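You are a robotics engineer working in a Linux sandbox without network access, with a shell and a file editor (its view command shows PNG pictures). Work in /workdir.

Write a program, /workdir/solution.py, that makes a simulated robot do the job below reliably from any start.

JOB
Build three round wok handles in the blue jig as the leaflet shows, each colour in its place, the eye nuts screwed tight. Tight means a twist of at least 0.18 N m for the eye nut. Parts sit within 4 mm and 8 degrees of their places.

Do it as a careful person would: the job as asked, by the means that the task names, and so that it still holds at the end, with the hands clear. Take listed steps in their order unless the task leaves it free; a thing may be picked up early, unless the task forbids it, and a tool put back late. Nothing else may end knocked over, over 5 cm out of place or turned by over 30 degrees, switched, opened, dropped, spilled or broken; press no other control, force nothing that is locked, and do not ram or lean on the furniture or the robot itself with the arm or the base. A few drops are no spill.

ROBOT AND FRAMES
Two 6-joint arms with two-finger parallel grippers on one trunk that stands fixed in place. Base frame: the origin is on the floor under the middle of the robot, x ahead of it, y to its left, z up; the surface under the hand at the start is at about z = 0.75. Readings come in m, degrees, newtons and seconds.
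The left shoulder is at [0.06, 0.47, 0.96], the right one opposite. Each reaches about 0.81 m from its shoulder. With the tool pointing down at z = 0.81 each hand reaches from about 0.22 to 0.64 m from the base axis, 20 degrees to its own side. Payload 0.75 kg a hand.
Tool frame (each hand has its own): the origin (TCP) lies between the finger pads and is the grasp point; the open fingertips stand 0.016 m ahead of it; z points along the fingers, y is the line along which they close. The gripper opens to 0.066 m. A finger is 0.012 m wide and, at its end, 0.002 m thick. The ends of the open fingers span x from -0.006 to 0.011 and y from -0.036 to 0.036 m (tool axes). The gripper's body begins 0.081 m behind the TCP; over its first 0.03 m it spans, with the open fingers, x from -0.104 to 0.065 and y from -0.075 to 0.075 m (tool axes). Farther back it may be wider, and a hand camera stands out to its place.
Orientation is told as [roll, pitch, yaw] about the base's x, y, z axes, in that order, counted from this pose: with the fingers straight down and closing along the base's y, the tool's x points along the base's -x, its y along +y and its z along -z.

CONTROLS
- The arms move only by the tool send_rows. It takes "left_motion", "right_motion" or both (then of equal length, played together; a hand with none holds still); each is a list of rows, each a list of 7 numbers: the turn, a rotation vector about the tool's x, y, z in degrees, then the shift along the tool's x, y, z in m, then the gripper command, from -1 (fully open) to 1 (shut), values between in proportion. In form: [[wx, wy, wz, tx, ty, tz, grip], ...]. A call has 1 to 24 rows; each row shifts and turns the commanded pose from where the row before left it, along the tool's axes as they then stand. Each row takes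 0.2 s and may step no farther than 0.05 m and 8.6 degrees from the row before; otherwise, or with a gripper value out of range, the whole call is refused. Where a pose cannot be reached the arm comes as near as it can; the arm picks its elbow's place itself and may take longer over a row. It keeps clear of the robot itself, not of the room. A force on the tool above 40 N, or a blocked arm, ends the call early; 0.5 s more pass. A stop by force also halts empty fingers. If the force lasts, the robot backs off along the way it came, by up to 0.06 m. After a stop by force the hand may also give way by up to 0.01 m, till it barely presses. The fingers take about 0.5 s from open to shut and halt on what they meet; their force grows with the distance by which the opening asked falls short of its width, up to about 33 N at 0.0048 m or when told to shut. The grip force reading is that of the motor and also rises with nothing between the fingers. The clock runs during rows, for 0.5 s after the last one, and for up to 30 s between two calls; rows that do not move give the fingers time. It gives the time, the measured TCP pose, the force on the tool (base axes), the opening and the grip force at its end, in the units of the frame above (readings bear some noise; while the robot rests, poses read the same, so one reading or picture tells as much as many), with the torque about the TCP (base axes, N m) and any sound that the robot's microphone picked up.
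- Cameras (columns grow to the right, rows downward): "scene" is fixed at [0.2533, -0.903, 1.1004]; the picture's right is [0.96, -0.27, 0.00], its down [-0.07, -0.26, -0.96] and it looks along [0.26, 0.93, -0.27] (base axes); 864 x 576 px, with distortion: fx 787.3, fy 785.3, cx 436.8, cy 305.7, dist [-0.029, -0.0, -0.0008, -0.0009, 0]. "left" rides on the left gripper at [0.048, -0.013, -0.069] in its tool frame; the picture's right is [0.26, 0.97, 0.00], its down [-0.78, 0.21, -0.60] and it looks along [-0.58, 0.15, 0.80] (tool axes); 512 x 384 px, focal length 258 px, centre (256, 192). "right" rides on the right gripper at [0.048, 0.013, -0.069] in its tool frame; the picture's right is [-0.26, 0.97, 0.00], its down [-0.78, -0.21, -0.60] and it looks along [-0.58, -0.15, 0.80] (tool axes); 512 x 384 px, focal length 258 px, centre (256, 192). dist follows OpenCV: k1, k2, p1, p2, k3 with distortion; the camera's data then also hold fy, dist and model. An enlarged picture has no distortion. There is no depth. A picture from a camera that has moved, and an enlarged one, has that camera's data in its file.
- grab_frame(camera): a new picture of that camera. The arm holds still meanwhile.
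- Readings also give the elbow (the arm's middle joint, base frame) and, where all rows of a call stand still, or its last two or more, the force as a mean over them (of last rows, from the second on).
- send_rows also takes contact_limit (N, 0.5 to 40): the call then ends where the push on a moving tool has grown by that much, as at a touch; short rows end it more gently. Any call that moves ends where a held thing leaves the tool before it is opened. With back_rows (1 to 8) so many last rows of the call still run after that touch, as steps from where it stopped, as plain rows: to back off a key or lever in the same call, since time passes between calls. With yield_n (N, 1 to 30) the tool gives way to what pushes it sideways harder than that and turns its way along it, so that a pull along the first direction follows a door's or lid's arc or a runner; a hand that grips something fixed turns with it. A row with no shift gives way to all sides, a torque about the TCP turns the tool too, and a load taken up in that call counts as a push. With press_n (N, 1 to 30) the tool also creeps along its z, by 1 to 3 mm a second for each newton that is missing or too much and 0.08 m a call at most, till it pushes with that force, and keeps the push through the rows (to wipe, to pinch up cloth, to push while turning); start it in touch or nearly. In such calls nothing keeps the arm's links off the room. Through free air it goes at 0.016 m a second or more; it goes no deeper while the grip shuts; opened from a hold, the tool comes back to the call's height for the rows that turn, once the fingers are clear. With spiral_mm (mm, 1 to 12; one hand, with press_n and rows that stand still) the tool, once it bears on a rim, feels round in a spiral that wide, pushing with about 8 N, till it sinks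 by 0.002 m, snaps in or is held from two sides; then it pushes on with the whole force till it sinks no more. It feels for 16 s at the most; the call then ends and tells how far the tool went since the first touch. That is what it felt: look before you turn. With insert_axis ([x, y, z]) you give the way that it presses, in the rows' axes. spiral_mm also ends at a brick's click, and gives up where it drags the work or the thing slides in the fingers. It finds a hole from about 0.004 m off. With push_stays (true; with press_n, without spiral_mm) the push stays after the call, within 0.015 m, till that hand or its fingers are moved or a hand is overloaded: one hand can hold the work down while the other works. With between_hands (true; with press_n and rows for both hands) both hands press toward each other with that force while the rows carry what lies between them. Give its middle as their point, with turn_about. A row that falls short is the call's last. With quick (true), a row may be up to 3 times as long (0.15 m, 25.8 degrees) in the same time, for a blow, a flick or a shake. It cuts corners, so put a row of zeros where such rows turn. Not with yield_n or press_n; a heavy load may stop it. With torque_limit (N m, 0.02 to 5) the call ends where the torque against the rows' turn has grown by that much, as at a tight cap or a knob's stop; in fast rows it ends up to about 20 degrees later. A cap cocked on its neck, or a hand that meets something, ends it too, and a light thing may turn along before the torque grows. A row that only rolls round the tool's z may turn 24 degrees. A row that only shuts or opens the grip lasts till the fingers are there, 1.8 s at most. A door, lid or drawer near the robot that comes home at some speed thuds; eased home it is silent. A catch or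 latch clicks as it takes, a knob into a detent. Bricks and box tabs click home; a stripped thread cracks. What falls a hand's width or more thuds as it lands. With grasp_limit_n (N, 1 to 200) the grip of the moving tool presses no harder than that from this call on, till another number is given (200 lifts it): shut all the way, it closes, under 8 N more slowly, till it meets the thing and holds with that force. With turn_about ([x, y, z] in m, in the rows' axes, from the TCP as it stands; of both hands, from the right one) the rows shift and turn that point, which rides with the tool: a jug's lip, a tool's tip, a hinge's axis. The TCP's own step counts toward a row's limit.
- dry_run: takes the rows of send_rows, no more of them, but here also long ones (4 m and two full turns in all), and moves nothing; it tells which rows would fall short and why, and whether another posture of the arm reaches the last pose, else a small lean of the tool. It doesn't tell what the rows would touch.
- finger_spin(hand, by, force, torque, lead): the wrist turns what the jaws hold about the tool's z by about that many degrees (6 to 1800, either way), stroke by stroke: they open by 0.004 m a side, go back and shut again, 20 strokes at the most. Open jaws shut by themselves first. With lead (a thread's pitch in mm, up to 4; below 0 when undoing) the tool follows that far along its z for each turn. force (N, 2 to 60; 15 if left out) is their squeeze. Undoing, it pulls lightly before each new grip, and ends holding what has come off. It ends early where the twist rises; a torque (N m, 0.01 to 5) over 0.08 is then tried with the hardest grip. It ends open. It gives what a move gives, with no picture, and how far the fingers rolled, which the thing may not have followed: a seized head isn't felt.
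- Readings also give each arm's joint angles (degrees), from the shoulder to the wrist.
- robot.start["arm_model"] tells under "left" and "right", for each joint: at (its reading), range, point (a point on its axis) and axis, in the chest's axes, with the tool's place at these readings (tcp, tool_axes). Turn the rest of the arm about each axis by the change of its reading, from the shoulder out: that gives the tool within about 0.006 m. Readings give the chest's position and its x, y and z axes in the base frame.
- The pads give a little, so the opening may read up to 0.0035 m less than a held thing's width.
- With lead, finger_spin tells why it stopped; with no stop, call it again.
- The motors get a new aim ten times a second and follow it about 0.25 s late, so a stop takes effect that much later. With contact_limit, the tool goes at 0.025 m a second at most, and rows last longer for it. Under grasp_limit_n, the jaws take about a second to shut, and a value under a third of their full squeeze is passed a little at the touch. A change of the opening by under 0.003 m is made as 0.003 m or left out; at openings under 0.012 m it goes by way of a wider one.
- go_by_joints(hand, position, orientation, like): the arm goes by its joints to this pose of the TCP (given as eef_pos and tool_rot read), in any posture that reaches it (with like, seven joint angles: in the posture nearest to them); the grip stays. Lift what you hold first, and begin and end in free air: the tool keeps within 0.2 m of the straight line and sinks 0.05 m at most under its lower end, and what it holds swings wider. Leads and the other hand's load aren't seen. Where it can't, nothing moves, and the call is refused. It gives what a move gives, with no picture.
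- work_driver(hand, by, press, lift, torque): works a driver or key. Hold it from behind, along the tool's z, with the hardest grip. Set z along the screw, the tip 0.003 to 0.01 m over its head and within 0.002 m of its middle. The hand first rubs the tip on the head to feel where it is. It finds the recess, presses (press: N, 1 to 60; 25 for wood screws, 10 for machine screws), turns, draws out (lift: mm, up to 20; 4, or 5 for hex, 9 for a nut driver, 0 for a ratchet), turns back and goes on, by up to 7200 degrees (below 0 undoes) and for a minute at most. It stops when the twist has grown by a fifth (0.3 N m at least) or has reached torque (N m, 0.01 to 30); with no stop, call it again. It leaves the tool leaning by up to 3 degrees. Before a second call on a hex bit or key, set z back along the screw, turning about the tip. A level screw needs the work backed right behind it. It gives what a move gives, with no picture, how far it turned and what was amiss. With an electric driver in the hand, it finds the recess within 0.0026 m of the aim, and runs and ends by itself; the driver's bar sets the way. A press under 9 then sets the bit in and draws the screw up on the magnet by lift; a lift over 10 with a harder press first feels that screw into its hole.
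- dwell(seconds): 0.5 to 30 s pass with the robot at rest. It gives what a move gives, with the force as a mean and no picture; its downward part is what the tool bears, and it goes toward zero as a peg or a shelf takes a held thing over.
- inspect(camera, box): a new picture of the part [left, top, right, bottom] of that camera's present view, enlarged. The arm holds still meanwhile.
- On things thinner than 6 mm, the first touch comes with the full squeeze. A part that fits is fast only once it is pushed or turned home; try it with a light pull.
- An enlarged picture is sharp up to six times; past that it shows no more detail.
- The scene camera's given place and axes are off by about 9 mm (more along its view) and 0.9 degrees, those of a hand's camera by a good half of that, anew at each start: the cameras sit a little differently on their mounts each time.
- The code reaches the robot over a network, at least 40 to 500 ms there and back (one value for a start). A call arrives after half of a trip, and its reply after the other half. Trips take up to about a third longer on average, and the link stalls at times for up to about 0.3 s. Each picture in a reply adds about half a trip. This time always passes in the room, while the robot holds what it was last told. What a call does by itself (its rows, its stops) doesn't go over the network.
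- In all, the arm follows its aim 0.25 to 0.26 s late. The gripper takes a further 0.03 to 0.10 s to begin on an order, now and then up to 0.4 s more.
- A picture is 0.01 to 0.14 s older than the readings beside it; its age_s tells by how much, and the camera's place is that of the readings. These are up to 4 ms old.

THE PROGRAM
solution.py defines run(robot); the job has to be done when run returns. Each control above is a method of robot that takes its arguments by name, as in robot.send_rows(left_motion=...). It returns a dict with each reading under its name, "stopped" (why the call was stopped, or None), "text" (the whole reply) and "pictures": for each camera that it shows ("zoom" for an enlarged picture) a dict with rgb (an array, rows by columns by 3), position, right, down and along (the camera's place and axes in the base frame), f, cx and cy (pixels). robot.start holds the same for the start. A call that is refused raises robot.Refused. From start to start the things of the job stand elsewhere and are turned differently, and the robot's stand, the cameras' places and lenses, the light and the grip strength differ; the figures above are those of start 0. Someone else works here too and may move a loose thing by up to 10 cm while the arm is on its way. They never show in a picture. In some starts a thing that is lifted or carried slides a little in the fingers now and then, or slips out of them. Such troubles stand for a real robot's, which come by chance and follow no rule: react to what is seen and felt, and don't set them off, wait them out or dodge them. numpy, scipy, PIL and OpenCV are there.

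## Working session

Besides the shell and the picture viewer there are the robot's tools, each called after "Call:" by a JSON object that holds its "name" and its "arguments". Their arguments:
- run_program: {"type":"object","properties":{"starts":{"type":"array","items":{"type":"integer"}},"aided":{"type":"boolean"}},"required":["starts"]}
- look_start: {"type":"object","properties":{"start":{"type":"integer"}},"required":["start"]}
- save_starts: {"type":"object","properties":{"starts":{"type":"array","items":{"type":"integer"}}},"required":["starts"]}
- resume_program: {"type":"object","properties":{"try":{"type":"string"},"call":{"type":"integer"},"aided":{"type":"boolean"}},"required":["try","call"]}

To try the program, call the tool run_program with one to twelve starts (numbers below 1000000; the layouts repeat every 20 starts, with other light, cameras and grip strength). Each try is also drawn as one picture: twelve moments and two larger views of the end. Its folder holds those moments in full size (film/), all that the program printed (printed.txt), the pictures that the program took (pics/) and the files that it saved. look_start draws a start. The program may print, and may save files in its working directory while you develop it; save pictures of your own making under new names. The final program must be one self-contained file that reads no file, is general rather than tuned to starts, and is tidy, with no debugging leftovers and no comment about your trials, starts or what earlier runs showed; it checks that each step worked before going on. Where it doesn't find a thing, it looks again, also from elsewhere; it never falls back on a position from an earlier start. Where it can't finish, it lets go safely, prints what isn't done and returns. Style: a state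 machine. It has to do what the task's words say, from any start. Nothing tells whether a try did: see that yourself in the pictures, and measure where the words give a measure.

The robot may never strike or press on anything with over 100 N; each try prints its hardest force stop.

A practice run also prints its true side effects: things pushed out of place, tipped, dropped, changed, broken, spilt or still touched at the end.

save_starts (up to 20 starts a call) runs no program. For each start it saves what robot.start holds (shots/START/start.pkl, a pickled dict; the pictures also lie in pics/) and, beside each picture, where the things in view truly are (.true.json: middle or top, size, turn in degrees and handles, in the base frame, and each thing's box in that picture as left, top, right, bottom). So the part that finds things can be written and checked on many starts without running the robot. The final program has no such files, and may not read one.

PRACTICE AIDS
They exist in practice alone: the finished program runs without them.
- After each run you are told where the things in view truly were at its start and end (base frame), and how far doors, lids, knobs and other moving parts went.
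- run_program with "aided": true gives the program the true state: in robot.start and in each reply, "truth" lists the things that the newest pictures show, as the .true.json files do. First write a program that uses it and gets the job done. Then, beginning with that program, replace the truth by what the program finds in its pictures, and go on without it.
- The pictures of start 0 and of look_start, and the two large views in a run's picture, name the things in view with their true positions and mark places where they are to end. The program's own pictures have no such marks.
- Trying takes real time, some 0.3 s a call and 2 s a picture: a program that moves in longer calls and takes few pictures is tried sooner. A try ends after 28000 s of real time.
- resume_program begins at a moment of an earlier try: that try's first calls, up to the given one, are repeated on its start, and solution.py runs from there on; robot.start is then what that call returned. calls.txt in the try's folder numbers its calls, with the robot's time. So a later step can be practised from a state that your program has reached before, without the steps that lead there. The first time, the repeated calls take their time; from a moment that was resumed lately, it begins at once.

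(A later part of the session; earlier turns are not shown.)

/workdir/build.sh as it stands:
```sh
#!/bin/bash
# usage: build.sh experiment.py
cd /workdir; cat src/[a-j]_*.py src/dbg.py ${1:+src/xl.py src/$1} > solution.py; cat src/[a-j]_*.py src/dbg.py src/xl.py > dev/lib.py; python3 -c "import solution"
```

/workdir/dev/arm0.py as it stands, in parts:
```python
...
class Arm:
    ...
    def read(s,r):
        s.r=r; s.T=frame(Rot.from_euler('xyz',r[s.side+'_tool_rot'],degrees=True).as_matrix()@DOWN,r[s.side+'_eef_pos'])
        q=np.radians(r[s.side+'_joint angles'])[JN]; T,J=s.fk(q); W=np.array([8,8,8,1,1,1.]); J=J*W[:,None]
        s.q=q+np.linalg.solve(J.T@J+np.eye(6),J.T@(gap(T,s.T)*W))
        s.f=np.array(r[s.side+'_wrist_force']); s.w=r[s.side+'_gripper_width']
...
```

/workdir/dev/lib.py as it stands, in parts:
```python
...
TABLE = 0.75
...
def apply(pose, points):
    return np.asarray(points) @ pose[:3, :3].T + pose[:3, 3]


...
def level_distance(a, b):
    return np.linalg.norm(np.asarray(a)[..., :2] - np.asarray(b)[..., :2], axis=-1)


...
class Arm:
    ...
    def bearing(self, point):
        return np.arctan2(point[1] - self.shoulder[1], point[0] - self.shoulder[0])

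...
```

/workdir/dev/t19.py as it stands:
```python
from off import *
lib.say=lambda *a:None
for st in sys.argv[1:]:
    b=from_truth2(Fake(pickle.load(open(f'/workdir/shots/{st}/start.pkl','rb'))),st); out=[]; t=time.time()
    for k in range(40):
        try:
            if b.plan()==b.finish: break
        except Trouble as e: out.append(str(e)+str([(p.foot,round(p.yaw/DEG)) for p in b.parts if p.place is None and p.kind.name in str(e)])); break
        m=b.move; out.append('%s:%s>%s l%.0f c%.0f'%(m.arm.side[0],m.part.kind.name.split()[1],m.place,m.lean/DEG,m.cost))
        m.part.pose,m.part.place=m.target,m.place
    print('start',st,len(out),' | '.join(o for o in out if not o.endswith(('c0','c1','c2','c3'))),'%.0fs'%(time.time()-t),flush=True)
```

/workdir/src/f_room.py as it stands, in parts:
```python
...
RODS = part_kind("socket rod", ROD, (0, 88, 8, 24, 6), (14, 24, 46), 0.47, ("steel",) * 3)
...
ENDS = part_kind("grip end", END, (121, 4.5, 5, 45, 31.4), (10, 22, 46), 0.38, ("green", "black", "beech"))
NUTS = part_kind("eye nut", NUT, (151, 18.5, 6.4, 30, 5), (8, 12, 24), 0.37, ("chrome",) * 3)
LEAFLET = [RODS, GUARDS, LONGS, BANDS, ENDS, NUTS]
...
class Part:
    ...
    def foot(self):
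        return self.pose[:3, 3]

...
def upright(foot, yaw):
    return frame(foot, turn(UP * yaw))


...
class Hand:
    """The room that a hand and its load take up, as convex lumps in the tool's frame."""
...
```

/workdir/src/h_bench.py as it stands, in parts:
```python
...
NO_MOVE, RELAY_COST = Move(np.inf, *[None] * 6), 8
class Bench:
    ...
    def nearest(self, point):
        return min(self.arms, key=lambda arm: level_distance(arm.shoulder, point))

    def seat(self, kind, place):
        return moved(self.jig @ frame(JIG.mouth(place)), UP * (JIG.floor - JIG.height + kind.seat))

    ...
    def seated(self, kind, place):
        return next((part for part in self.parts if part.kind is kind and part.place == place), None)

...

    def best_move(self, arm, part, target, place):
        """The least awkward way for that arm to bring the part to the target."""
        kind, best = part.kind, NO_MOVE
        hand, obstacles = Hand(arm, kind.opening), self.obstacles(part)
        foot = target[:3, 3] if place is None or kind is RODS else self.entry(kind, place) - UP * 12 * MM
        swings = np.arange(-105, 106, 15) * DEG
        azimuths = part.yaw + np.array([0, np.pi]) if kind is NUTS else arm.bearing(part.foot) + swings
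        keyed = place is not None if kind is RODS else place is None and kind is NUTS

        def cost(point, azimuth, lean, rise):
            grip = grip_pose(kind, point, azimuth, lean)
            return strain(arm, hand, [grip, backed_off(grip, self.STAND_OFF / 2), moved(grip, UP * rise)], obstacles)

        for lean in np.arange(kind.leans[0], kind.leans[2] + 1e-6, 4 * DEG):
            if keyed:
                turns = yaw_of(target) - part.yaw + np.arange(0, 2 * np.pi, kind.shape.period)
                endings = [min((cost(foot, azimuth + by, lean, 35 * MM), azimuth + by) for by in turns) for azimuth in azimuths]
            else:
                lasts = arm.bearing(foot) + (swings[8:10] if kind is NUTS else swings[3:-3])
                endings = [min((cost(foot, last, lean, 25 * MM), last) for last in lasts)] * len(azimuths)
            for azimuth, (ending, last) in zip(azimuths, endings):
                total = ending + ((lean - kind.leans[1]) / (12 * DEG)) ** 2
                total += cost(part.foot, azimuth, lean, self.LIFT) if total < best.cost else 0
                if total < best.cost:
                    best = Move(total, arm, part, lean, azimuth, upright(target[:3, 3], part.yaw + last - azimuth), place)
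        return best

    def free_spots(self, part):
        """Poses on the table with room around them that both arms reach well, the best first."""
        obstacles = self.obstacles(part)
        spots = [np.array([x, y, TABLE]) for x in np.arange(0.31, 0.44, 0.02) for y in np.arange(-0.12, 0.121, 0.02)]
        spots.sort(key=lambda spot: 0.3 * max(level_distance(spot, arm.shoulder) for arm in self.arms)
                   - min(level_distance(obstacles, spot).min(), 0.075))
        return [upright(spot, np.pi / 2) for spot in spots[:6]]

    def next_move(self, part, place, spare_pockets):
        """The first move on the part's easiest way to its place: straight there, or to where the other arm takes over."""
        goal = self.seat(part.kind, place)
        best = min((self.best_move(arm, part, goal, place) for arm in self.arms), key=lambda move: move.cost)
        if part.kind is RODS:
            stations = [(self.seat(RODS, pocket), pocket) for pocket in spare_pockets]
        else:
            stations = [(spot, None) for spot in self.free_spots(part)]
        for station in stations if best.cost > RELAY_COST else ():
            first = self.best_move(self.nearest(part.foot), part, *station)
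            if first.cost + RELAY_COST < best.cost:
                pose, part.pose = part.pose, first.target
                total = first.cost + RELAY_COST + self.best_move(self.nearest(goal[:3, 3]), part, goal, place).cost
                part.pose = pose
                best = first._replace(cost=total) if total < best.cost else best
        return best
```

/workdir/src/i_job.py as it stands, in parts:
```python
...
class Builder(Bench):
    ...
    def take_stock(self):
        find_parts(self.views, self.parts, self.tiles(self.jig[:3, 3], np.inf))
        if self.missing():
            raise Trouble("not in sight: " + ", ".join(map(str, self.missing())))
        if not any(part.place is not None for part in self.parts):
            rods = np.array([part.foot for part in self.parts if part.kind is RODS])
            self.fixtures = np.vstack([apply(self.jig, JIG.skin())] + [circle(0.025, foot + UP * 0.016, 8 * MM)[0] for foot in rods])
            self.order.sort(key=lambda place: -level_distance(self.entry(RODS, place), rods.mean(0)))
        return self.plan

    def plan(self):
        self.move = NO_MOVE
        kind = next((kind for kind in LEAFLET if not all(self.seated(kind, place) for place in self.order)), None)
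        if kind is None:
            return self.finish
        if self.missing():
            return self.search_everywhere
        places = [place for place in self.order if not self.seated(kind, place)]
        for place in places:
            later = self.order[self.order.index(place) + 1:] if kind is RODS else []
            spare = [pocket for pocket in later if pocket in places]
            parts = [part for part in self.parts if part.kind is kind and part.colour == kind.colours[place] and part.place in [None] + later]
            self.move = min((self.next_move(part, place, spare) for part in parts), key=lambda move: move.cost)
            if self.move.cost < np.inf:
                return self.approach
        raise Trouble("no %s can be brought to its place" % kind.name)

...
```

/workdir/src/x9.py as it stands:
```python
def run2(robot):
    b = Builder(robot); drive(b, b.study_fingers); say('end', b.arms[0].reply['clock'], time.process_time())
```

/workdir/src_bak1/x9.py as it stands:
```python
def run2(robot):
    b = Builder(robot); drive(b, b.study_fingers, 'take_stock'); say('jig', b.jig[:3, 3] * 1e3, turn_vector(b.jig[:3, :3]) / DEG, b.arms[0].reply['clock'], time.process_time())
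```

```bash
cd /workdir && python3 - <<'E'
s=open('/workdir/src/h_bench.py').read()
s=s.replace('''    def best_move(self, arm, part, target, place):
        """The least awkward way for that arm to bring the part to the target."""
        kind, best = part.kind, NO_MOVE
        hand, obstacles = Hand(arm, kind.opening), self.obstacles(part)
''','''    def best_move(self, arm, part, target, place, more_obstacles=()):
        """The least awkward way for that arm to bring the part to the target."""
        kind, best = part.kind, NO_MOVE
        hand, obstacles = Hand(arm, kind.opening), np.vstack([self.obstacles(part), *more_obstacles])
''')
a=s.index('    def free_spots('); b=s.index('    def next_move(')
s=s[:a]+'''    def free_spots(self, part, arms):
        """Poses on the table with room around them that these arms reach well, the best first."""
        obstacles = self.obstacles(part)
        spots = [np.array([x, y, TABLE]) for x in np.arange(0.31, 0.44, 0.02) for y in np.arange(-0.42, 0.33, 0.02)]
        spots.sort(key=lambda spot: 0.3 * max(abs(level_distance(spot, arm.shoulder) - 0.42) for arm in arms)
                   - min(level_distance(obstacles, spot).min(), 0.075))
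        return [upright(spot, np.mean([arm.bearing(spot) % np.pi for arm in arms])) for spot in spots[:6]]

    def early_move(self):
        """A move that fetches a part from where the growing handles would bar the way to it, if there is such a part."""
        for part in self.parts:
            if part.kind is not RODS and part.foot[0] > self.jig[0, 3]:
                arm, steps = self.nearest(part.foot), LEAFLET[:LEAFLET.index(part.kind) + 1]
                handles = [apply(self.seat(kind, place), kind.shape.skin) for kind in steps for place in range(3)]
                spot = self.free_spots(part, [arm])[0]
                move = self.best_move(arm, part, spot, None)
                if move.cost + 3 < self.best_move(arm, part, spot, None, handles).cost:
                    return move
        return NO_MOVE

'''+s[b:]
s=s.replace("for spot in self.free_spots(part)]","for spot in self.free_spots(part, self.arms)]")
s=s.replace("LEAFLET[:LEAFLET.index(part.kind) + 1]","[kind for kind in LEAFLET if kind.seat <= part.kind.seat]")
open('/workdir/src/h_bench.py','w').write(s)
s=open('/workdir/src/i_job.py').read()
s=s.replace('''        places = [place for place in self.order if not self.seated(kind, place)]
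''','''        if not any(part.place is not None for part in self.parts):
            self.move = self.early_move()
            if self.move is not NO_MOVE:
                return self.approach
        places = [place for place in self.order if not self.seated(kind, place)]
''')
open('/workdir/src/i_job.py','w').write(s)
s=open('/workdir/src/f_room.py').read()
s=s.replace("(8, 12, 24), 0.37","(8, 10, 28), 0.37")
open('/workdir/src/f_room.py','w').write(s)
E
./build.sh x9.py; cd dev; (python3 t19.py 2 4 6 > /tmp/o1 2>&1 & python3 t19.py 8 10 12 > /tmp/o2 2>&1; wait); cat /tmp/o1 /tmp/o2
```

```text
start 2 22 l:rod>1 l38 c10 | l:guard>None l22 c8 | l:guard>0 l38 c10 | r:grip>0 l46 c5 | l:band>None l22 c8 | r:end>0 l46 c6 | r:nut>1 l28 c7 | r:nut>None l8 c14 86s
start 4 24 l:guard>None l30 c4 | l:rod>1 l38 c10 | l:guard>None l22 c8 | r:grip>0 l46 c5 | l:band>None l18 c8 | r:end>0 l42 c4 | r:nut>1 l28 c5 | r:nut>None l8 c13 95s
start 6 22 l:band>None l30 c8 | l:rod>1 l34 c10 | r:grip>0 l50 c6 | l:band>None l22 c8 | r:end>0 l46 c6 | r:nut>1 l28 c8 | r:nut>None l8 c14 76s
start 8 23 l:rod>1 l38 c10 | l:guard>None l22 c8 | l:guard>1 l42 c4 | l:guard>0 l46 c12 | r:grip>0 l50 c7 | l:band>None l22 c8 | l:band>1 l42 c4 | r:end>0 l46 c6 | r:nut>1 l28 c5 | r:nut>None l8 c13 92s
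start 10 23 l:guard>None l30 c5 | l:rod>1 l38 c10 | r:grip>0 l42 c5 | l:band>None l22 c8 | r:end>0 l42 c5 | r:nut>1 l28 c5 | r:nut>None l8 c12 74s
start 12 24 r:band>None l30 c9 | l:rod>0 l38 c10 | l:rod>0 l38 c10 | l:guard>None l22 c8 | l:guard>None l22 c8 | r:grip>2 l42 c4 | l:band>None l22 c8 | r:nut>0 l24 c5 105s
```

```bash
cd /workdir; ls; wc -l src/*.py; cat build.sh; cat src/xl.py src/x9.py src/dbg.py
```

```text
build.sh
dev
last.sh
mont.py
pics
runs
shots
solution.py
src
src_bak1
start0
v
   95 src/a_geo.py
  168 src/b_shapes.py
  173 src/c_view.py
  206 src/d_arm.py
   43 src/dbg.py
   95 src/e_calib.py
  127 src/f_room.py
  104 src/g_find.py
  189 src/h_bench.py
  349 src/i_job.py
   46 src/x1.py
    7 src/x10.py
   32 src/x2.py
   19 src/x3.py
   24 src/x4.py
   16 src/x5.py
    5 src/x6.py
   16 src/x7.py
   16 src/x8.py
    2 src/x9.py
   68 src/xl.py
 1800 total
#!/bin/bash
# usage: build.sh experiment.py
cd /workdir; cat src/[a-j]_*.py src/dbg.py ${1:+src/xl.py src/$1} > solution.py; cat src/[a-j]_*.py src/dbg.py src/xl.py > dev/lib.py; python3 -c "import solution"
import json, glob, traceback
def truth(st):
    T = {}
    for f in glob.glob(f'/workdir/shots/{st%20}/pics/*.true.json'):
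        for t in json.load(open(f))['things']: T[t['name'], tuple(t['centre'])] = t
    return list(T.values())
def tr(robot, name, near):
    ts = [t for t in getattr(robot, 'last_truth', []) if name in t['name']]
    ts = sorted(ts, key=lambda t: level_distance(t['centre'], near))
    return [(t['centre'], t['yaw'], t['tilt'], t['foot_top_z']) for t in ts[:1]]
def plain(o):
    if isinstance(o, Spy): return ('@robot',)
    if isinstance(o, View): return None
    if isinstance(o, Kind): return ('@kind', o.name)
    if isinstance(o, Move): return ('@move', [plain(x) for x in o])
    if isinstance(o, (Arm, Part)): return ('@ref', id(o))
    if isinstance(o, list): return [plain(x) for x in o]
    if isinstance(o, dict): return {k: plain(v) for k, v in o.items() if k not in ('pictures', 'truth')}
    return o
STATES = {}
def snapshot(b, name):
    objs = b.arms + b.parts
    import copy
    STATES[NCALL[0]] = copy.deepcopy(dict(state=name, b=plain(b.__dict__), objs={id(o): (type(o).__name__, plain(o.__dict__)) for o in objs}))
    pickle.dump(STATES, open('states.pkl', 'wb'))
def restore(robot, run, call):
    S = pickle.load(open(glob.glob(f'/workdir/runs/{run}*')[0] + '/states.pkl', 'rb'))[call]; NCALL[0] = call
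    objs = {i: object.__new__(globals()[t]) for i, (t, d) in S['objs'].items()}
    def live(o):
        if isinstance(o, tuple) and o and isinstance(o[0], str) and o[0][0] == '@':
            return robot if o[0] == '@robot' else next(k for k in LEAFLET if k.name == o[1]) if o[0] == '@kind' else Move(*map(live, o[1])) if o[0] == '@move' else objs[o[1]]
        if isinstance(o, list): return [live(x) for x in o]
        if isinstance(o, dict): return {k: live(v) for k, v in o.items()}
        return o
    for i, (t, d) in S['objs'].items(): objs[i].__dict__.update(live(d))
    b = object.__new__(Builder); b.__dict__.update(live(S['b']))
    return b, getattr(b, S['state'], None)
def from_truth(robot, st):
    now = robot.start; robot.start = pickle.load(open(f'/workdir/shots/{st}/start.pkl', 'rb')); b = Builder(robot)
    for a in b.arms: a.note(now)
    S = pickle.load(open(f'/workdir/dev/state{st}.pkl', 'rb')); b.jig = S['jig']
    for a, (o, m) in zip(b.arms, S['cal']): a.offsets, a.mount = o, m
    for t in truth(st):
        k = next(k for k in LEAFLET if k.name in t['name']); c = t['name'].split()[0]
        b.parts.append(Part(k, c if c in k.colours else 'steel', upright((*t['centre'][:2], t['foot_top_z'][0]), t['yaw'] * DEG)))
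    b.fixtures = np.vstack([apply(b.jig, JIG.skin())] + [circle(.025, p.foot + UP * .016, .008)[0] for p in b.parts if p.kind is RODS]); b.order = [2, 1, 0]
    return b
def drive(b, state, until=None):
    while state is not None:
        snapshot(b, state.__name__); m = b.move
        if state.__name__ == until: break
        if state.__name__ not in ('screw', 'regrip', 'grasp', 'align', 'insert', 'verify', 'plan', 'carry'):
            say(state.__name__, *((m.arm.side, m.part, 'to', m.place, 'lean %.0f az %.0f cost %.1f' % (m.lean / DEG, m.azimuth / DEG, m.cost), m.part.foot, 't', max(a.reply['clock'] for a in b.arms)) if state.__name__ == 'approach' else ()))
        try: state = state()
        except (Trouble, b.robot.Refused) as trouble:
            say('TROUBLE', state.__name__, trouble); b.troubles += 1
            state = b.recover if b.troubles <= 4 else None
        if b.robot.dumped < NCALL[0] - 150: dump(b.robot); b.robot.dumped = NCALL[0]
def run(robot):
    robot = Spy(robot)
    try: run2(robot)
    except Exception: say(traceback.format_exc())
    finally: dump(robot)
def from_truth2(robot, st):
    b = Builder(robot); b.jig, poses, b.fixtures, b.order, cal = pickle.load(open(f'/workdir/dev/stock{st}.pkl', 'rb'))
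    for p, T in zip(b.parts, poses): p.pose = T
    for a, (o, m) in zip(b.arms, cal): a.offsets, a.mount = o, m
    return b
def run2(robot):
    b = Builder(robot); drive(b, b.study_fingers); say('end', b.arms[0].reply['clock'], time.process_time())


# ======== development only
import pickle, time, sys, os
np.set_printoptions(precision=2, suppress=True, linewidth=200)
LOG = []
_OUT = None
NCALL = [0]
def say(*a):
    global _OUT
    if _OUT is None: _OUT = open('out.txt', 'w')
    _OUT.write('[%d] ' % NCALL[0] + ' '.join(str(x) for x in a) + '\n'); _OUT.flush()
def jpg(rgb): return cv2.imencode('.jpg', np.asarray(rgb), [1, 97, cv2.IMWRITE_JPEG_SAMPLING_FACTOR, cv2.IMWRITE_JPEG_SAMPLING_FACTOR_444])[1]
class Spy:
    def __init__(s, robot): s._r = robot; s.start = robot.start; s.Refused = robot.Refused; s.truth = {}; s.npic = 0; s.dumped = 0
    def __getattr__(s, name):
        f = getattr(s._r, name)
        def call(**kw):
            r = f(**kw); NCALL[0] += 1
            if r.get('stopped'): say('STOP', name, r['stopped'])
            if r.get('truth'): s.last_truth = r['truth']
            if 'heard' in r['text']: say('HEARD', r['text'].split('heard')[1][:60])
            LOG.append(dict(kind='call', n=NCALL[0], name=name, kw=kw, r={k: v for k, v in r.items() if k != 'pictures'}))
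            return r
        return call
_vinit = View.__init__
def _v(self, picture, arm, joints, width):
    _vinit(self, picture, arm, joints, width); self.n = NCALL[0]
    if RECORD: LOG.append(dict(kind='pic', n=NCALL[0], side=arm.side, joints=joints.copy(), width=width, pic={**picture, 'rgb': jpg(picture['rgb'])}, offsets=arm.offsets.copy(), mount=arm.mount.copy()))
RECORD = True
View.__init__ = _v
def dump(robot=None):
    pickle.dump(dict(log=LOG, start={k: v for k, v in robot.start.items()} if robot else None), open('log.pkl', 'wb'))
def draw(view, sights, scale=1, gamma=.7):
    im = cv2.resize((255 * (view.rgb[..., ::-1] / 255.) ** gamma).astype(np.uint8), None, fx=scale, fy=scale, interpolation=cv2.INTER_CUBIC)
    for c in cv2.findContours(view.free, cv2.RETR_LIST, cv2.CHAIN_APPROX_SIMPLE)[0]: cv2.polylines(im, [(c * scale).astype(np.int32)], True, (255, 0, 255), 1)
    for s in sights:
        if s.view is view:
            for u in contour(s, 5)[1]: cv2.circle(im, tuple(((u + .5) * scale * 16 - 8).round().astype(int).tolist()), 10, (0, 255, 0), -1, cv2.LINE_AA, 4)
    cv2.putText(im, str(getattr(view, 'n', '')), (4, 16), 0, .5, (0, 0, 255), 1)
    return im
def note(view, items, name='v'):
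    if RECORD: cv2.imwrite('%04d_%s.jpg' % (view.n, name), draw(view, [Sight(view, s, inverse(view.camera) @ T) for s, T in items]))
```

```bash
cd /workdir; cat src/a_geo.py src/b_shapes.py src/c_view.py
```

```text
"""Builds three round wok handles in the blue jig, as the leaflet shows."""
from collections import namedtuple
from itertools import product

import cv2
import numpy as np
from scipy.optimize import least_squares
from scipy.spatial import ConvexHull
from scipy.spatial.transform import Rotation

MM = 1e-3
DEG = np.pi / 180
TABLE = 0.75
UP = np.array([0.0, 0.0, 1.0])
FINGERS_DOWN = np.diag([-1.0, 1.0, -1.0])


# ---------------------------------------------------------------- geometry

def turn(vector):
    return cv2.Rodrigues(np.asarray(vector, float))[0]


def turn_vector(matrix):
    return Rotation.from_matrix(matrix).as_rotvec()


def frame(place=(0, 0, 0), axes=None):
    pose = np.eye(4)
    pose[:3, 3] = place
    if axes is not None:
        pose[:3, :3] = axes
    return pose


def frame_from_columns(place, columns):
    return frame(place, Rotation.from_matrix(np.transpose(columns)).as_matrix())


def inverse(pose):
    return frame(-pose[:3, :3].T @ pose[:3, 3], pose[:3, :3].T)


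def nudge(six):
    return frame(six[:3], turn(six[3:6]))


def moved(pose, shift):
    return frame(shift) @ pose


def apply(pose, points):
    return np.asarray(points) @ pose[:3, :3].T + pose[:3, 3]


def unit(vectors):
    return vectors / np.maximum(np.linalg.norm(vectors, axis=-1, keepdims=True), 1e-12)


def difference(start, end):
    """Shift and turn, in base axes, that lead from one pose to the other."""
    return np.r_[end[:3, 3] - start[:3, 3], turn_vector(end[:3, :3] @ start[:3, :3].T)]


def between(start, end, share):
    step = difference(start, end) * share
    return frame(start[:3, 3] + step[:3], turn(step[3:]) @ start[:3, :3])


def steps_needed(start, end, shift, angle):
    step = difference(start, end)
    return max(1, int(np.ceil(max(np.linalg.norm(step[:3]) / shift, np.linalg.norm(step[3:]) / angle))))


def heading(angle):
    return np.array([np.cos(angle), np.sin(angle), 0.0])


def yaw_of(pose):
    return np.arctan2(pose[1, 0], pose[0, 0])


def hand_axes(azimuth, lean):
    """Fingers down, leaning toward the azimuth, and closing along a level line."""
    return turn(UP * azimuth) @ turn([0, -lean, 0]) @ FINGERS_DOWN


def wrapped(angle, period=2 * np.pi):
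    return (angle + period / 2) % period - period / 2


def level_distance(a, b):
    return np.linalg.norm(np.asarray(a)[..., :2] - np.asarray(b)[..., :2], axis=-1)


# ---------------------------------------------------------------- shapes
# A shape gives the edges that an eye at a given place sees, as points and tangents. Sizes are written in mm.

SIGHT_STEPS = np.r_[0.3, 0.6, 1, 1.5, 2:12, 12:70:2.5] * MM


def line(start, end, spacing):
    count = max(1, int(round(np.linalg.norm(end - start) / spacing)))
    shares = (np.arange(count)[:, None] + 0.5) / count
    return start + shares * (end - start), np.tile(unit(end - start), (count, 1))


def circle(radius, centre, spacing):
    a = np.linspace(0, 2 * np.pi, max(8, int(2 * np.pi * radius / spacing)), endpoint=False)
    return centre + radius * np.c_[np.cos(a), np.sin(a), 0 * a], np.c_[-np.sin(a), np.cos(a), 0 * a]


def corners(half_x, half_y, centre):
    return centre + np.array([(-1, -1, 0), (1, -1, 0), (1, 1, 0), (-1, 1, 0)]) * (half_x, half_y, 0)


def rectangle(half_x, half_y, centre, spacing):
    points = corners(half_x, half_y, centre)
    return [line(a, b, spacing) for a, b in zip(points, np.roll(points, 1, 0))]


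def box(half_x, half_y, height, spacing):
    uprights = [line(foot, foot + UP * height, spacing) for foot in corners(half_x, half_y, 0)]
    return rectangle(half_x, half_y, 0, spacing) + rectangle(half_x, half_y, UP * height, spacing) + uprights


class Shape:
    def edges(self, eye, spacing):
        raise NotImplementedError

    def contains(self, points):
        return np.zeros(points.shape[:-1], bool)

    def hides(self, points, eye):
        return self.contains(points[:, None] + SIGHT_STEPS[:, None] * unit(eye - points)[:, None]).any(1)

    def outline(self, eye, spacing):
        points, tangents = map(np.vstack, zip(*self.edges(eye, spacing)))
        seen = ~self.hides(points, eye)
        return points[seen], tangents[seen]


class Turned(Shape):
    """A round body: its profile as (radius, height) from the foot up, and the circles that show as edges.

    The bulk is a profile that holds the whole body. The body looks the same after each turn by its period."""
    period = 0

    def __init__(self, profile, circles, bulk=None):
        self.profile, self.circles, bulk = (np.array(v, float).reshape(-1, 2) * MM for v in (profile, circles, bulk or profile))
        self.radius, self.height = bulk.max(0)
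        levels = np.vstack([bulk] + [line(a, b, 8 * MM)[0] for a, b in zip(bulk, bulk[1:])])
        self.skin = np.vstack([circle(radius, UP * height, 8 * MM)[0] for radius, height in levels])

    def contains(self, points):
        heights = self.profile[:, 1] + np.arange(len(self.profile)) * 1e-8
        radii = np.interp(points[..., 2], heights, self.profile[:, 0], left=0, right=0)
        return np.hypot(points[..., 0], points[..., 1]) < radii - 0.06 * MM

    def edges(self, eye, spacing):
        found = [circle(radius, UP * height, spacing) for radius, height in self.circles]
        for (r0, z0), (r1, z1) in zip(self.profile, self.profile[1:]):
            if z1 - z0 < 1.2 * MM:
                continue
            cosine = (r0 + (r1 - r0) / (z1 - z0) * (eye[2] - z0)) / max(np.hypot(*eye[:2]), 1e-9)
            for side in (-1, 1) if abs(cosine) < 1 else ():
                out = heading(np.arctan2(eye[1], eye[0]) + side * np.arccos(cosine))
                found.append(line(out * r0 + UP * z0, out * r1 + UP * z1, spacing))
        return found


class SocketRod(Turned):
    """A square foot, a collar and a long shank."""
    period, half_foot, foot = np.pi / 2, 8 * MM, 22 * MM

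    def __init__(self):
        super().__init__([(11, 22), (11, 35), (3, 35), (3, 158.8), (1.8, 160)], [(11, 22), (11, 35), (3, 158.8)],
                         [(11.3, 0), (11.3, 35), (3, 35), (3, 160)])

    def contains(self, points):
        half = np.array([self.half_foot, self.half_foot, self.foot / 2])
        return super().contains(points) | (abs(points - UP * half[2]) < half - 0.06 * MM).all(-1)

    def edges(self, eye, spacing):
        return super().edges(eye, spacing) + box(self.half_foot, self.half_foot, self.foot, spacing)


class EyeNut(Turned):
    """A collar with a ring on top; the ring lies in the x-z plane."""
    period, ring, tube, middle = np.pi, 12 * MM, 2.5 * MM, 25.5 * MM

    def __init__(self):
        collar = [(9, 0), (9, 10.7), (8.2, 13.5)]
        super().__init__(collar, collar, [(9, 0), (9, 12), (14.5, 21), (14.5, 30), (7, 40)])

    def contains(self, points):
        off_ring = np.hypot(np.hypot(points[..., 0], points[..., 2] - self.middle) - self.ring, points[..., 1])
        return super().contains(points) | (off_ring < self.tube - 0.15 * MM)

    def edges(self, eye, spacing):
        points, tangents = (v[:, [0, 2, 1]] for v in circle(self.ring, 0, spacing))
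        points = points + UP * self.middle
        across = unit(np.cross(tangents, eye - points)) * self.tube
        return super().edges(eye, spacing) + [(points + across, tangents), (points - across, tangents)]


class Mouth(Shape):
    """The rim of one of the jig's pockets."""
    half = 8.4 * MM

    def edges(self, eye, spacing):
        return rectangle(self.half, self.half, 0, spacing)


class JigBlock(Shape):
    half_x, half_y, height, floor, pitch = np.array([32, 125, 25.7, 6, 85]) * MM
    dot, dot_radius = np.array([-20, 113, 25.7]) * MM, 6 * MM

    def hull(self):
        return np.vstack([corners(self.half_x, self.half_y, UP * z) for z in (0, self.height)])

    def mouth(self, place):
        return np.array([0, (1 - place) * self.pitch, self.height])

    def skin(self):
        across, along = np.meshgrid(np.linspace(-1, 1, 7) * self.half_x, np.linspace(-1, 1, 29) * (self.half_y + 0.02))
        return np.vstack([np.c_[across.ravel(), along.ravel(), np.full(across.size, z)] for z in (self.height / 2, self.height)])

    def contains(self, points):
        return (abs(points) < np.array([self.half_x, self.half_y, self.height]) - 0.1 * MM).all(-1)

    def edges(self, eye, spacing):
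        found = box(self.half_x, self.half_y, self.height, 2 * spacing) + [circle(self.dot_radius, self.dot, spacing)]
        for place in range(3):
            found += rectangle(Mouth.half, Mouth.half, self.mouth(place), spacing)
        return found


class Fingers(Shape):
    """Both fingers, in the tool's frame."""
    SHARP = [[(8.3, 0, 15.7), (-1.5, 0, 15.7)], [(-1.5, 0, 15.7), (-15.7, 4, -25)], [(8.3, 2.2, 15.7), (15.6, 17.7, -20)]]
    BULK = [[(8.3, 0, 15.7), (-1.5, 0, 15.7), (8.3, 2.2, 15.7), (-27, 5, -55), (23, 5, -55), (23, 34, -55), (-27, 34, -55)],
            [(25, 3, -30), (25, 26, -30), (28, 3, -42), (28, 34, -42), (15, 3, -60), (15, 34, -60)]]

    def __init__(self, width):
        self.width = width

    def both(self, groups):
        return [(np.array(g) * MM + (0, self.width / 2, 0)) * (1, side, 1) for g in groups for side in (-1, 1)]

    def edges(self, eye, spacing):
        return [line(a + 0.07 * (b - a), b - 0.07 * (b - a), np.linalg.norm(b - a) / 16) for a, b in self.both(self.SHARP)]


JIG, MOUTH, ROD, NUT = JigBlock(), Mouth(), SocketRod(), EyeNut()
TIP = Turned([(3, -45), (3, -1.2), (1.8, 0)], [(3, -12.2), (1.8, 0)])
GUARD = Turned([(20, 0), (20, 2.2), (15.7, 2.2), (15.7, 11.5), (15.2, 12)], [(20, 2.2), (15.7, 2.2), (15.7, 11.5), (4.8, 12)])
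LONG = Turned([(13.9, 0), (15.2, 15.5), (15.7, 31), (15.2, 46.5), (13.9, 62)], [(13.9, 0), (13.9, 62), (4.8, 62)])
BAND = Turned([(15.2, 0), (15.7, 0.5), (15.7, 11.5), (15.2, 12)], [(15.7, 0.5), (15.7, 11.5), (4.8, 12)])
END = Turned([(14.75, 0), (15.7, 10), (15.45, 17), (14.6, 23), (13.1, 27), (10.3, 30)], [(14.75, 0), (10.3, 30), (4.8, 30)])
CROWN = Turned([(r, z - 39) for r, z in END.profile / MM] + [(3, -9), (3, -1.2), (1.8, 0)], [(10.3, -9), (4.8, -9), (1.8, 0)])


# ---------------------------------------------------------------- pictures

class View:
    """A picture of a hand's camera, with the arm's joint angles and opening at that moment."""

    def __init__(self, picture, arm, joints, width):
        self.arm, self.joints, self.width = arm, joints, width
        self.focal, self.centre = picture["f"], np.array([picture["cx"], picture["cy"]]) - 0.5
        self.rgb = np.asarray(picture["rgb"])
        logs = np.log(self.rgb.astype(np.float32) + 25)
        tones = np.dstack([logs.mean(2), 1.5 * (logs[..., 0] - logs[..., 1]), 1.5 * (logs[..., 1] - logs[..., 2])])
        tones = cv2.GaussianBlur(tones, (0, 0), 0.9)
        self.slopes = [cv2.Sobel(tones, -1, 1, 0, scale=1 / 8), cv2.Sobel(tones, -1, 0, 1, scale=1 / 8)]
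        self.free = np.ones(self.rgb.shape[:2], np.uint8)
        self.maps, self.camera = None, arm.camera(joints)

    def project(self, points):
        """Pixels of points that are given in the camera's frame."""
        return self.focal * points[..., :2] / np.maximum(points[..., 2:], 2 * MM) + self.centre

    def pixels(self, points):
        return self.project(apply(inverse(self.camera), points))

    def on_level(self, pixels, height):
        camera = self.camera
        rays = np.c_[(pixels - self.centre) / self.focal, np.ones(len(pixels))] @ camera[:3, :3].T
        return camera[:3, 3] + rays * (height - camera[2, 3]) / np.minimum(rays[:, 2:], -1e-3)

    def patch(self, points, margin=0):
        """Mask of the hull of points that are given in the camera's frame."""
        hull = cv2.convexHull(np.clip(self.project(points), -2e4, 2e4).round().astype(np.int32))
        mask = cv2.fillConvexPoly(np.zeros_like(self.free), hull, 1)
        return cv2.polylines(mask, [hull], True, 1, 2 * margin + 1)

    def leave_out(self, points, margin=2):
        """Disregards the part of the picture that the hull of these points covers."""
        self.free = self.free & (1 - self.patch(apply(inverse(self.camera), points), margin + int(self.focal / 150)))

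    def leave_out_fingers(self, tool, width):
        for points in Fingers(width).both(Fingers.BULK):
            self.leave_out(apply(tool, points))

    def shows(self, pixels):
        rows, columns = self.free.shape
        inside = ((pixels > 3) & (pixels < (columns - 4, rows - 4))).all(-1)
        whole = pixels[inside].round().astype(int)
        inside[inside] = self.free[whole[:, 1], whole[:, 0]] > 0
        return inside

    def slope_along(self, pixels, directions):
        """How fast brightness and colour change at these pixels along these directions."""
        u, v = pixels[..., 0].astype(np.float32), pixels[..., 1].astype(np.float32)
        return sum(cv2.remap(self.slopes[k], u, v, cv2.INTER_LINEAR) * directions[..., k, None] for k in (0, 1))

    def edge_maps(self):
        """For each of eight directions, how clearly an edge across it lies near each pixel (0 to 255)."""
        if self.maps is None:
            self.maps = []
            for cosine, sine, _ in map(heading, np.arange(8) * np.pi / 8):
                across = np.linalg.norm(self.slopes[0] * cosine + self.slopes[1] * sine, axis=2)
                along = np.linalg.norm(self.slopes[1] * cosine - self.slopes[0] * sine, axis=2)
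                clear = np.maximum(across - along, 0)
                clear = cv2.dilate(np.uint8(255 * clear / (clear + 0.02)), np.ones((3, 3)))
                self.maps.append(cv2.GaussianBlur(clear, (0, 0), 1))
            self.maps = np.array(self.maps)
        return self.maps

    def colour_at(self, points):
        pixels = self.pixels(points)
        whole = pixels[self.shows(pixels)].round().astype(int)
        return np.median(self.rgb[whole[:, 1], whole[:, 0]], axis=0) + 5.0 if len(whole) else np.full(3, np.nan)

    def blue(self):
        """Mask of what has the jig's colour, judged against the table."""
        logs = np.log(cv2.GaussianBlur(self.rgb, (0, 0), 1.2).astype(np.float32) + 8)
        coolness = logs[..., 2] - logs[..., 0]
        return (coolness > np.percentile(coolness[self.free > 0], 20) + 0.53).astype(np.uint8) * self.free


Sight = namedtuple("Sight", "view shape pose")
Fit = namedtuple("Fit", "values support spread")


def contour(sight, apart=4):
    """The shape's visible edge points, with their pixels and their normals in the picture."""
    view, shape, pose = sight
    spacing = apart * max(np.linalg.norm(pose[:3, 3]), 0.05) / view.focal
    points, tangents = shape.outline(inverse(pose)[:3, 3], spacing)
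    ahead = apply(pose, points)
    pixels = view.project(ahead)
    shown = view.shows(pixels) & (ahead[:, 2] > 0.02)
    along = unit(view.project(apply(pose, points + 0.1 * MM * tangents)) - pixels)[shown]
    return points[shown], pixels[shown], np.c_[along[:, 1], -along[:, 0]]


def direction_bins(normals):
    return (np.arctan2(normals[..., 1], normals[..., 0]) * 8 / np.pi).round().astype(int) % 8


def best_shift(sight, reach):
    """The shift across the line of sight, of up to reach m, that lays the shape best on the picture's edges."""
    view, _, pose = sight
    points, pixels, normals = contour(sight)
    if len(points) < 4:
        return np.zeros(3)
    metres = np.median(apply(pose, points)[:, 2]) / view.focal
    span = int(reach / metres) + 1
    maps = np.pad(np.where(view.free, view.edge_maps(), np.uint8(40)), ((0, 0), (span, span), (span, span)), constant_values=40)
    votes = np.zeros((2 * span + 1, 2 * span + 1), np.float32)
    for (u, v), direction in zip(pixels.round().astype(int), direction_bins(normals)):
        votes += maps[direction, v:v + 2 * span + 1, u:u + 2 * span + 1]
    offsets = np.arange(-span, span + 1) ** 2 / span ** 2
    return np.r_[np.subtract(cv2.minMaxLoc(votes * (1 - 0.12 * (offsets + offsets[:, None])))[3], span) * metres, 0]


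def nearest_edges(view, pixels, normals, reach):
    """How far along each normal the best edge lies, and how clear that edge is (0 to 1)."""
    offsets = np.arange(-np.ceil(2.5 * reach) - 1, np.ceil(2.5 * reach) + 1.1, 0.5)
    probes = pixels[:, None] + offsets[:, None] * normals[:, None]
    beside = 1.3 * np.c_[-normals[:, 1], normals[:, 0]][:, None]
    strength = np.linalg.norm(sum(view.slope_along(probes + k * beside, normals[:, None]) for k in (-1, 0, 1)), axis=2) / 3
    peak = np.zeros(strength.shape, bool)
    peak[:, 1:-1] = (strength[:, 1:-1] >= strength[:, :-2]) & (strength[:, 1:-1] > strength[:, 2:])
    merit = peak * strength ** 2.5 / (strength ** 2 + 0.02 ** 2) * np.exp(-0.5 * (offsets / reach) ** 2)
    rows, best = np.arange(len(pixels)), np.clip(merit.argmax(1), 1, len(offsets) - 2)
    before, top, after = (strength[rows, best + k] for k in (-1, 0, 1))
    fine = np.clip(0.5 * (before - after) / np.minimum(before - 2 * top + after, -1e-9), -0.5, 0.5)
    return offsets[best] + 0.5 * fine, peak[rows, best] * top ** 2 / (top ** 2 + 0.015 ** 2)


def fit_edges(model, doubt, start=None, reaches=(6, 4, 3, 2, 1.5, 1.2, 1, 1)):
    """Finds the values for which the sights that model(values) gives lie on the pictures' edges.

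    The values are expected to be zero, give or take their doubt. The result tells for each sight
    which share of its outline the picture bears out (not a number where it is out of view)."""
    doubt = np.array(doubt, float)
    scaled = np.zeros(len(doubt)) if start is None else start / doubt
    for reach in reaches:
        sights = model(scaled * doubt)
        marks = [contour(sight) for sight in sights]
        used = [k for k, mark in enumerate(marks) if len(mark[0]) > 3]
        if not used:
            return Fit(scaled * doubt, np.full(len(sights), np.nan), doubt)
        offsets, clarity = map(np.concatenate, zip(*[nearest_edges(sights[k].view, *marks[k][1:], reach) for k in used]))

        def drift(values):
            now = model(values * doubt)
            return np.concatenate([((now[k].view.project(apply(now[k].pose, marks[k][0])) - marks[k][1]) * marks[k][2]).sum(1)
                                   for k in used])

        slopes = np.stack([drift(scaled + 1e-3 * axis) * 1e3 for axis in np.eye(len(doubt))], 1)
        step = np.zeros(len(doubt))
        for _ in range(4):
            weights = clarity / (1 + ((slopes @ step - offsets) / (0.6 * reach)) ** 2) / (2 * reach) ** 2
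            normal = slopes.T @ (weights[:, None] * slopes) + np.eye(len(doubt))
            step = np.linalg.solve(normal, slopes.T @ (weights * offsets) - scaled)
        scaled = scaled + step
    borne_out = clarity * np.exp(-0.5 * ((slopes @ step - offsets) / 0.8) ** 2)
    support = np.full(len(sights), np.nan)
    support[used] = [part.mean() for part in np.split(borne_out, np.cumsum([len(marks[k][0]) for k in used])[:-1])]
    return Fit(scaled * doubt, support, np.sqrt(np.diag(np.linalg.inv(normal))) * doubt)


def sighting(view, shape, guess, reach, tilt=0.3 * DEG, spin=1e-5, depth=2 * MM):
    """The pose of a shape that one picture shows within reach of the guess, and its support."""
    to_camera = inverse(view.camera)
    pose = moved(to_camera @ guess, best_shift(Sight(view, shape, to_camera @ guess), reach))
    fit = fit_edges(lambda values: [Sight(view, shape, moved(pose, values[:3]) @ frame(axes=turn(values[3:])))],
                    [2 * MM, 2 * MM, depth, tilt, tilt, spin], reaches=(5, 4, 3, 2, 1.5, 1.2, 1))
    pose = moved(pose, fit.values[:3]) @ frame(axes=turn(fit.values[3:]))
    return view.camera @ pose, np.nan_to_num(fit.support[0])
```

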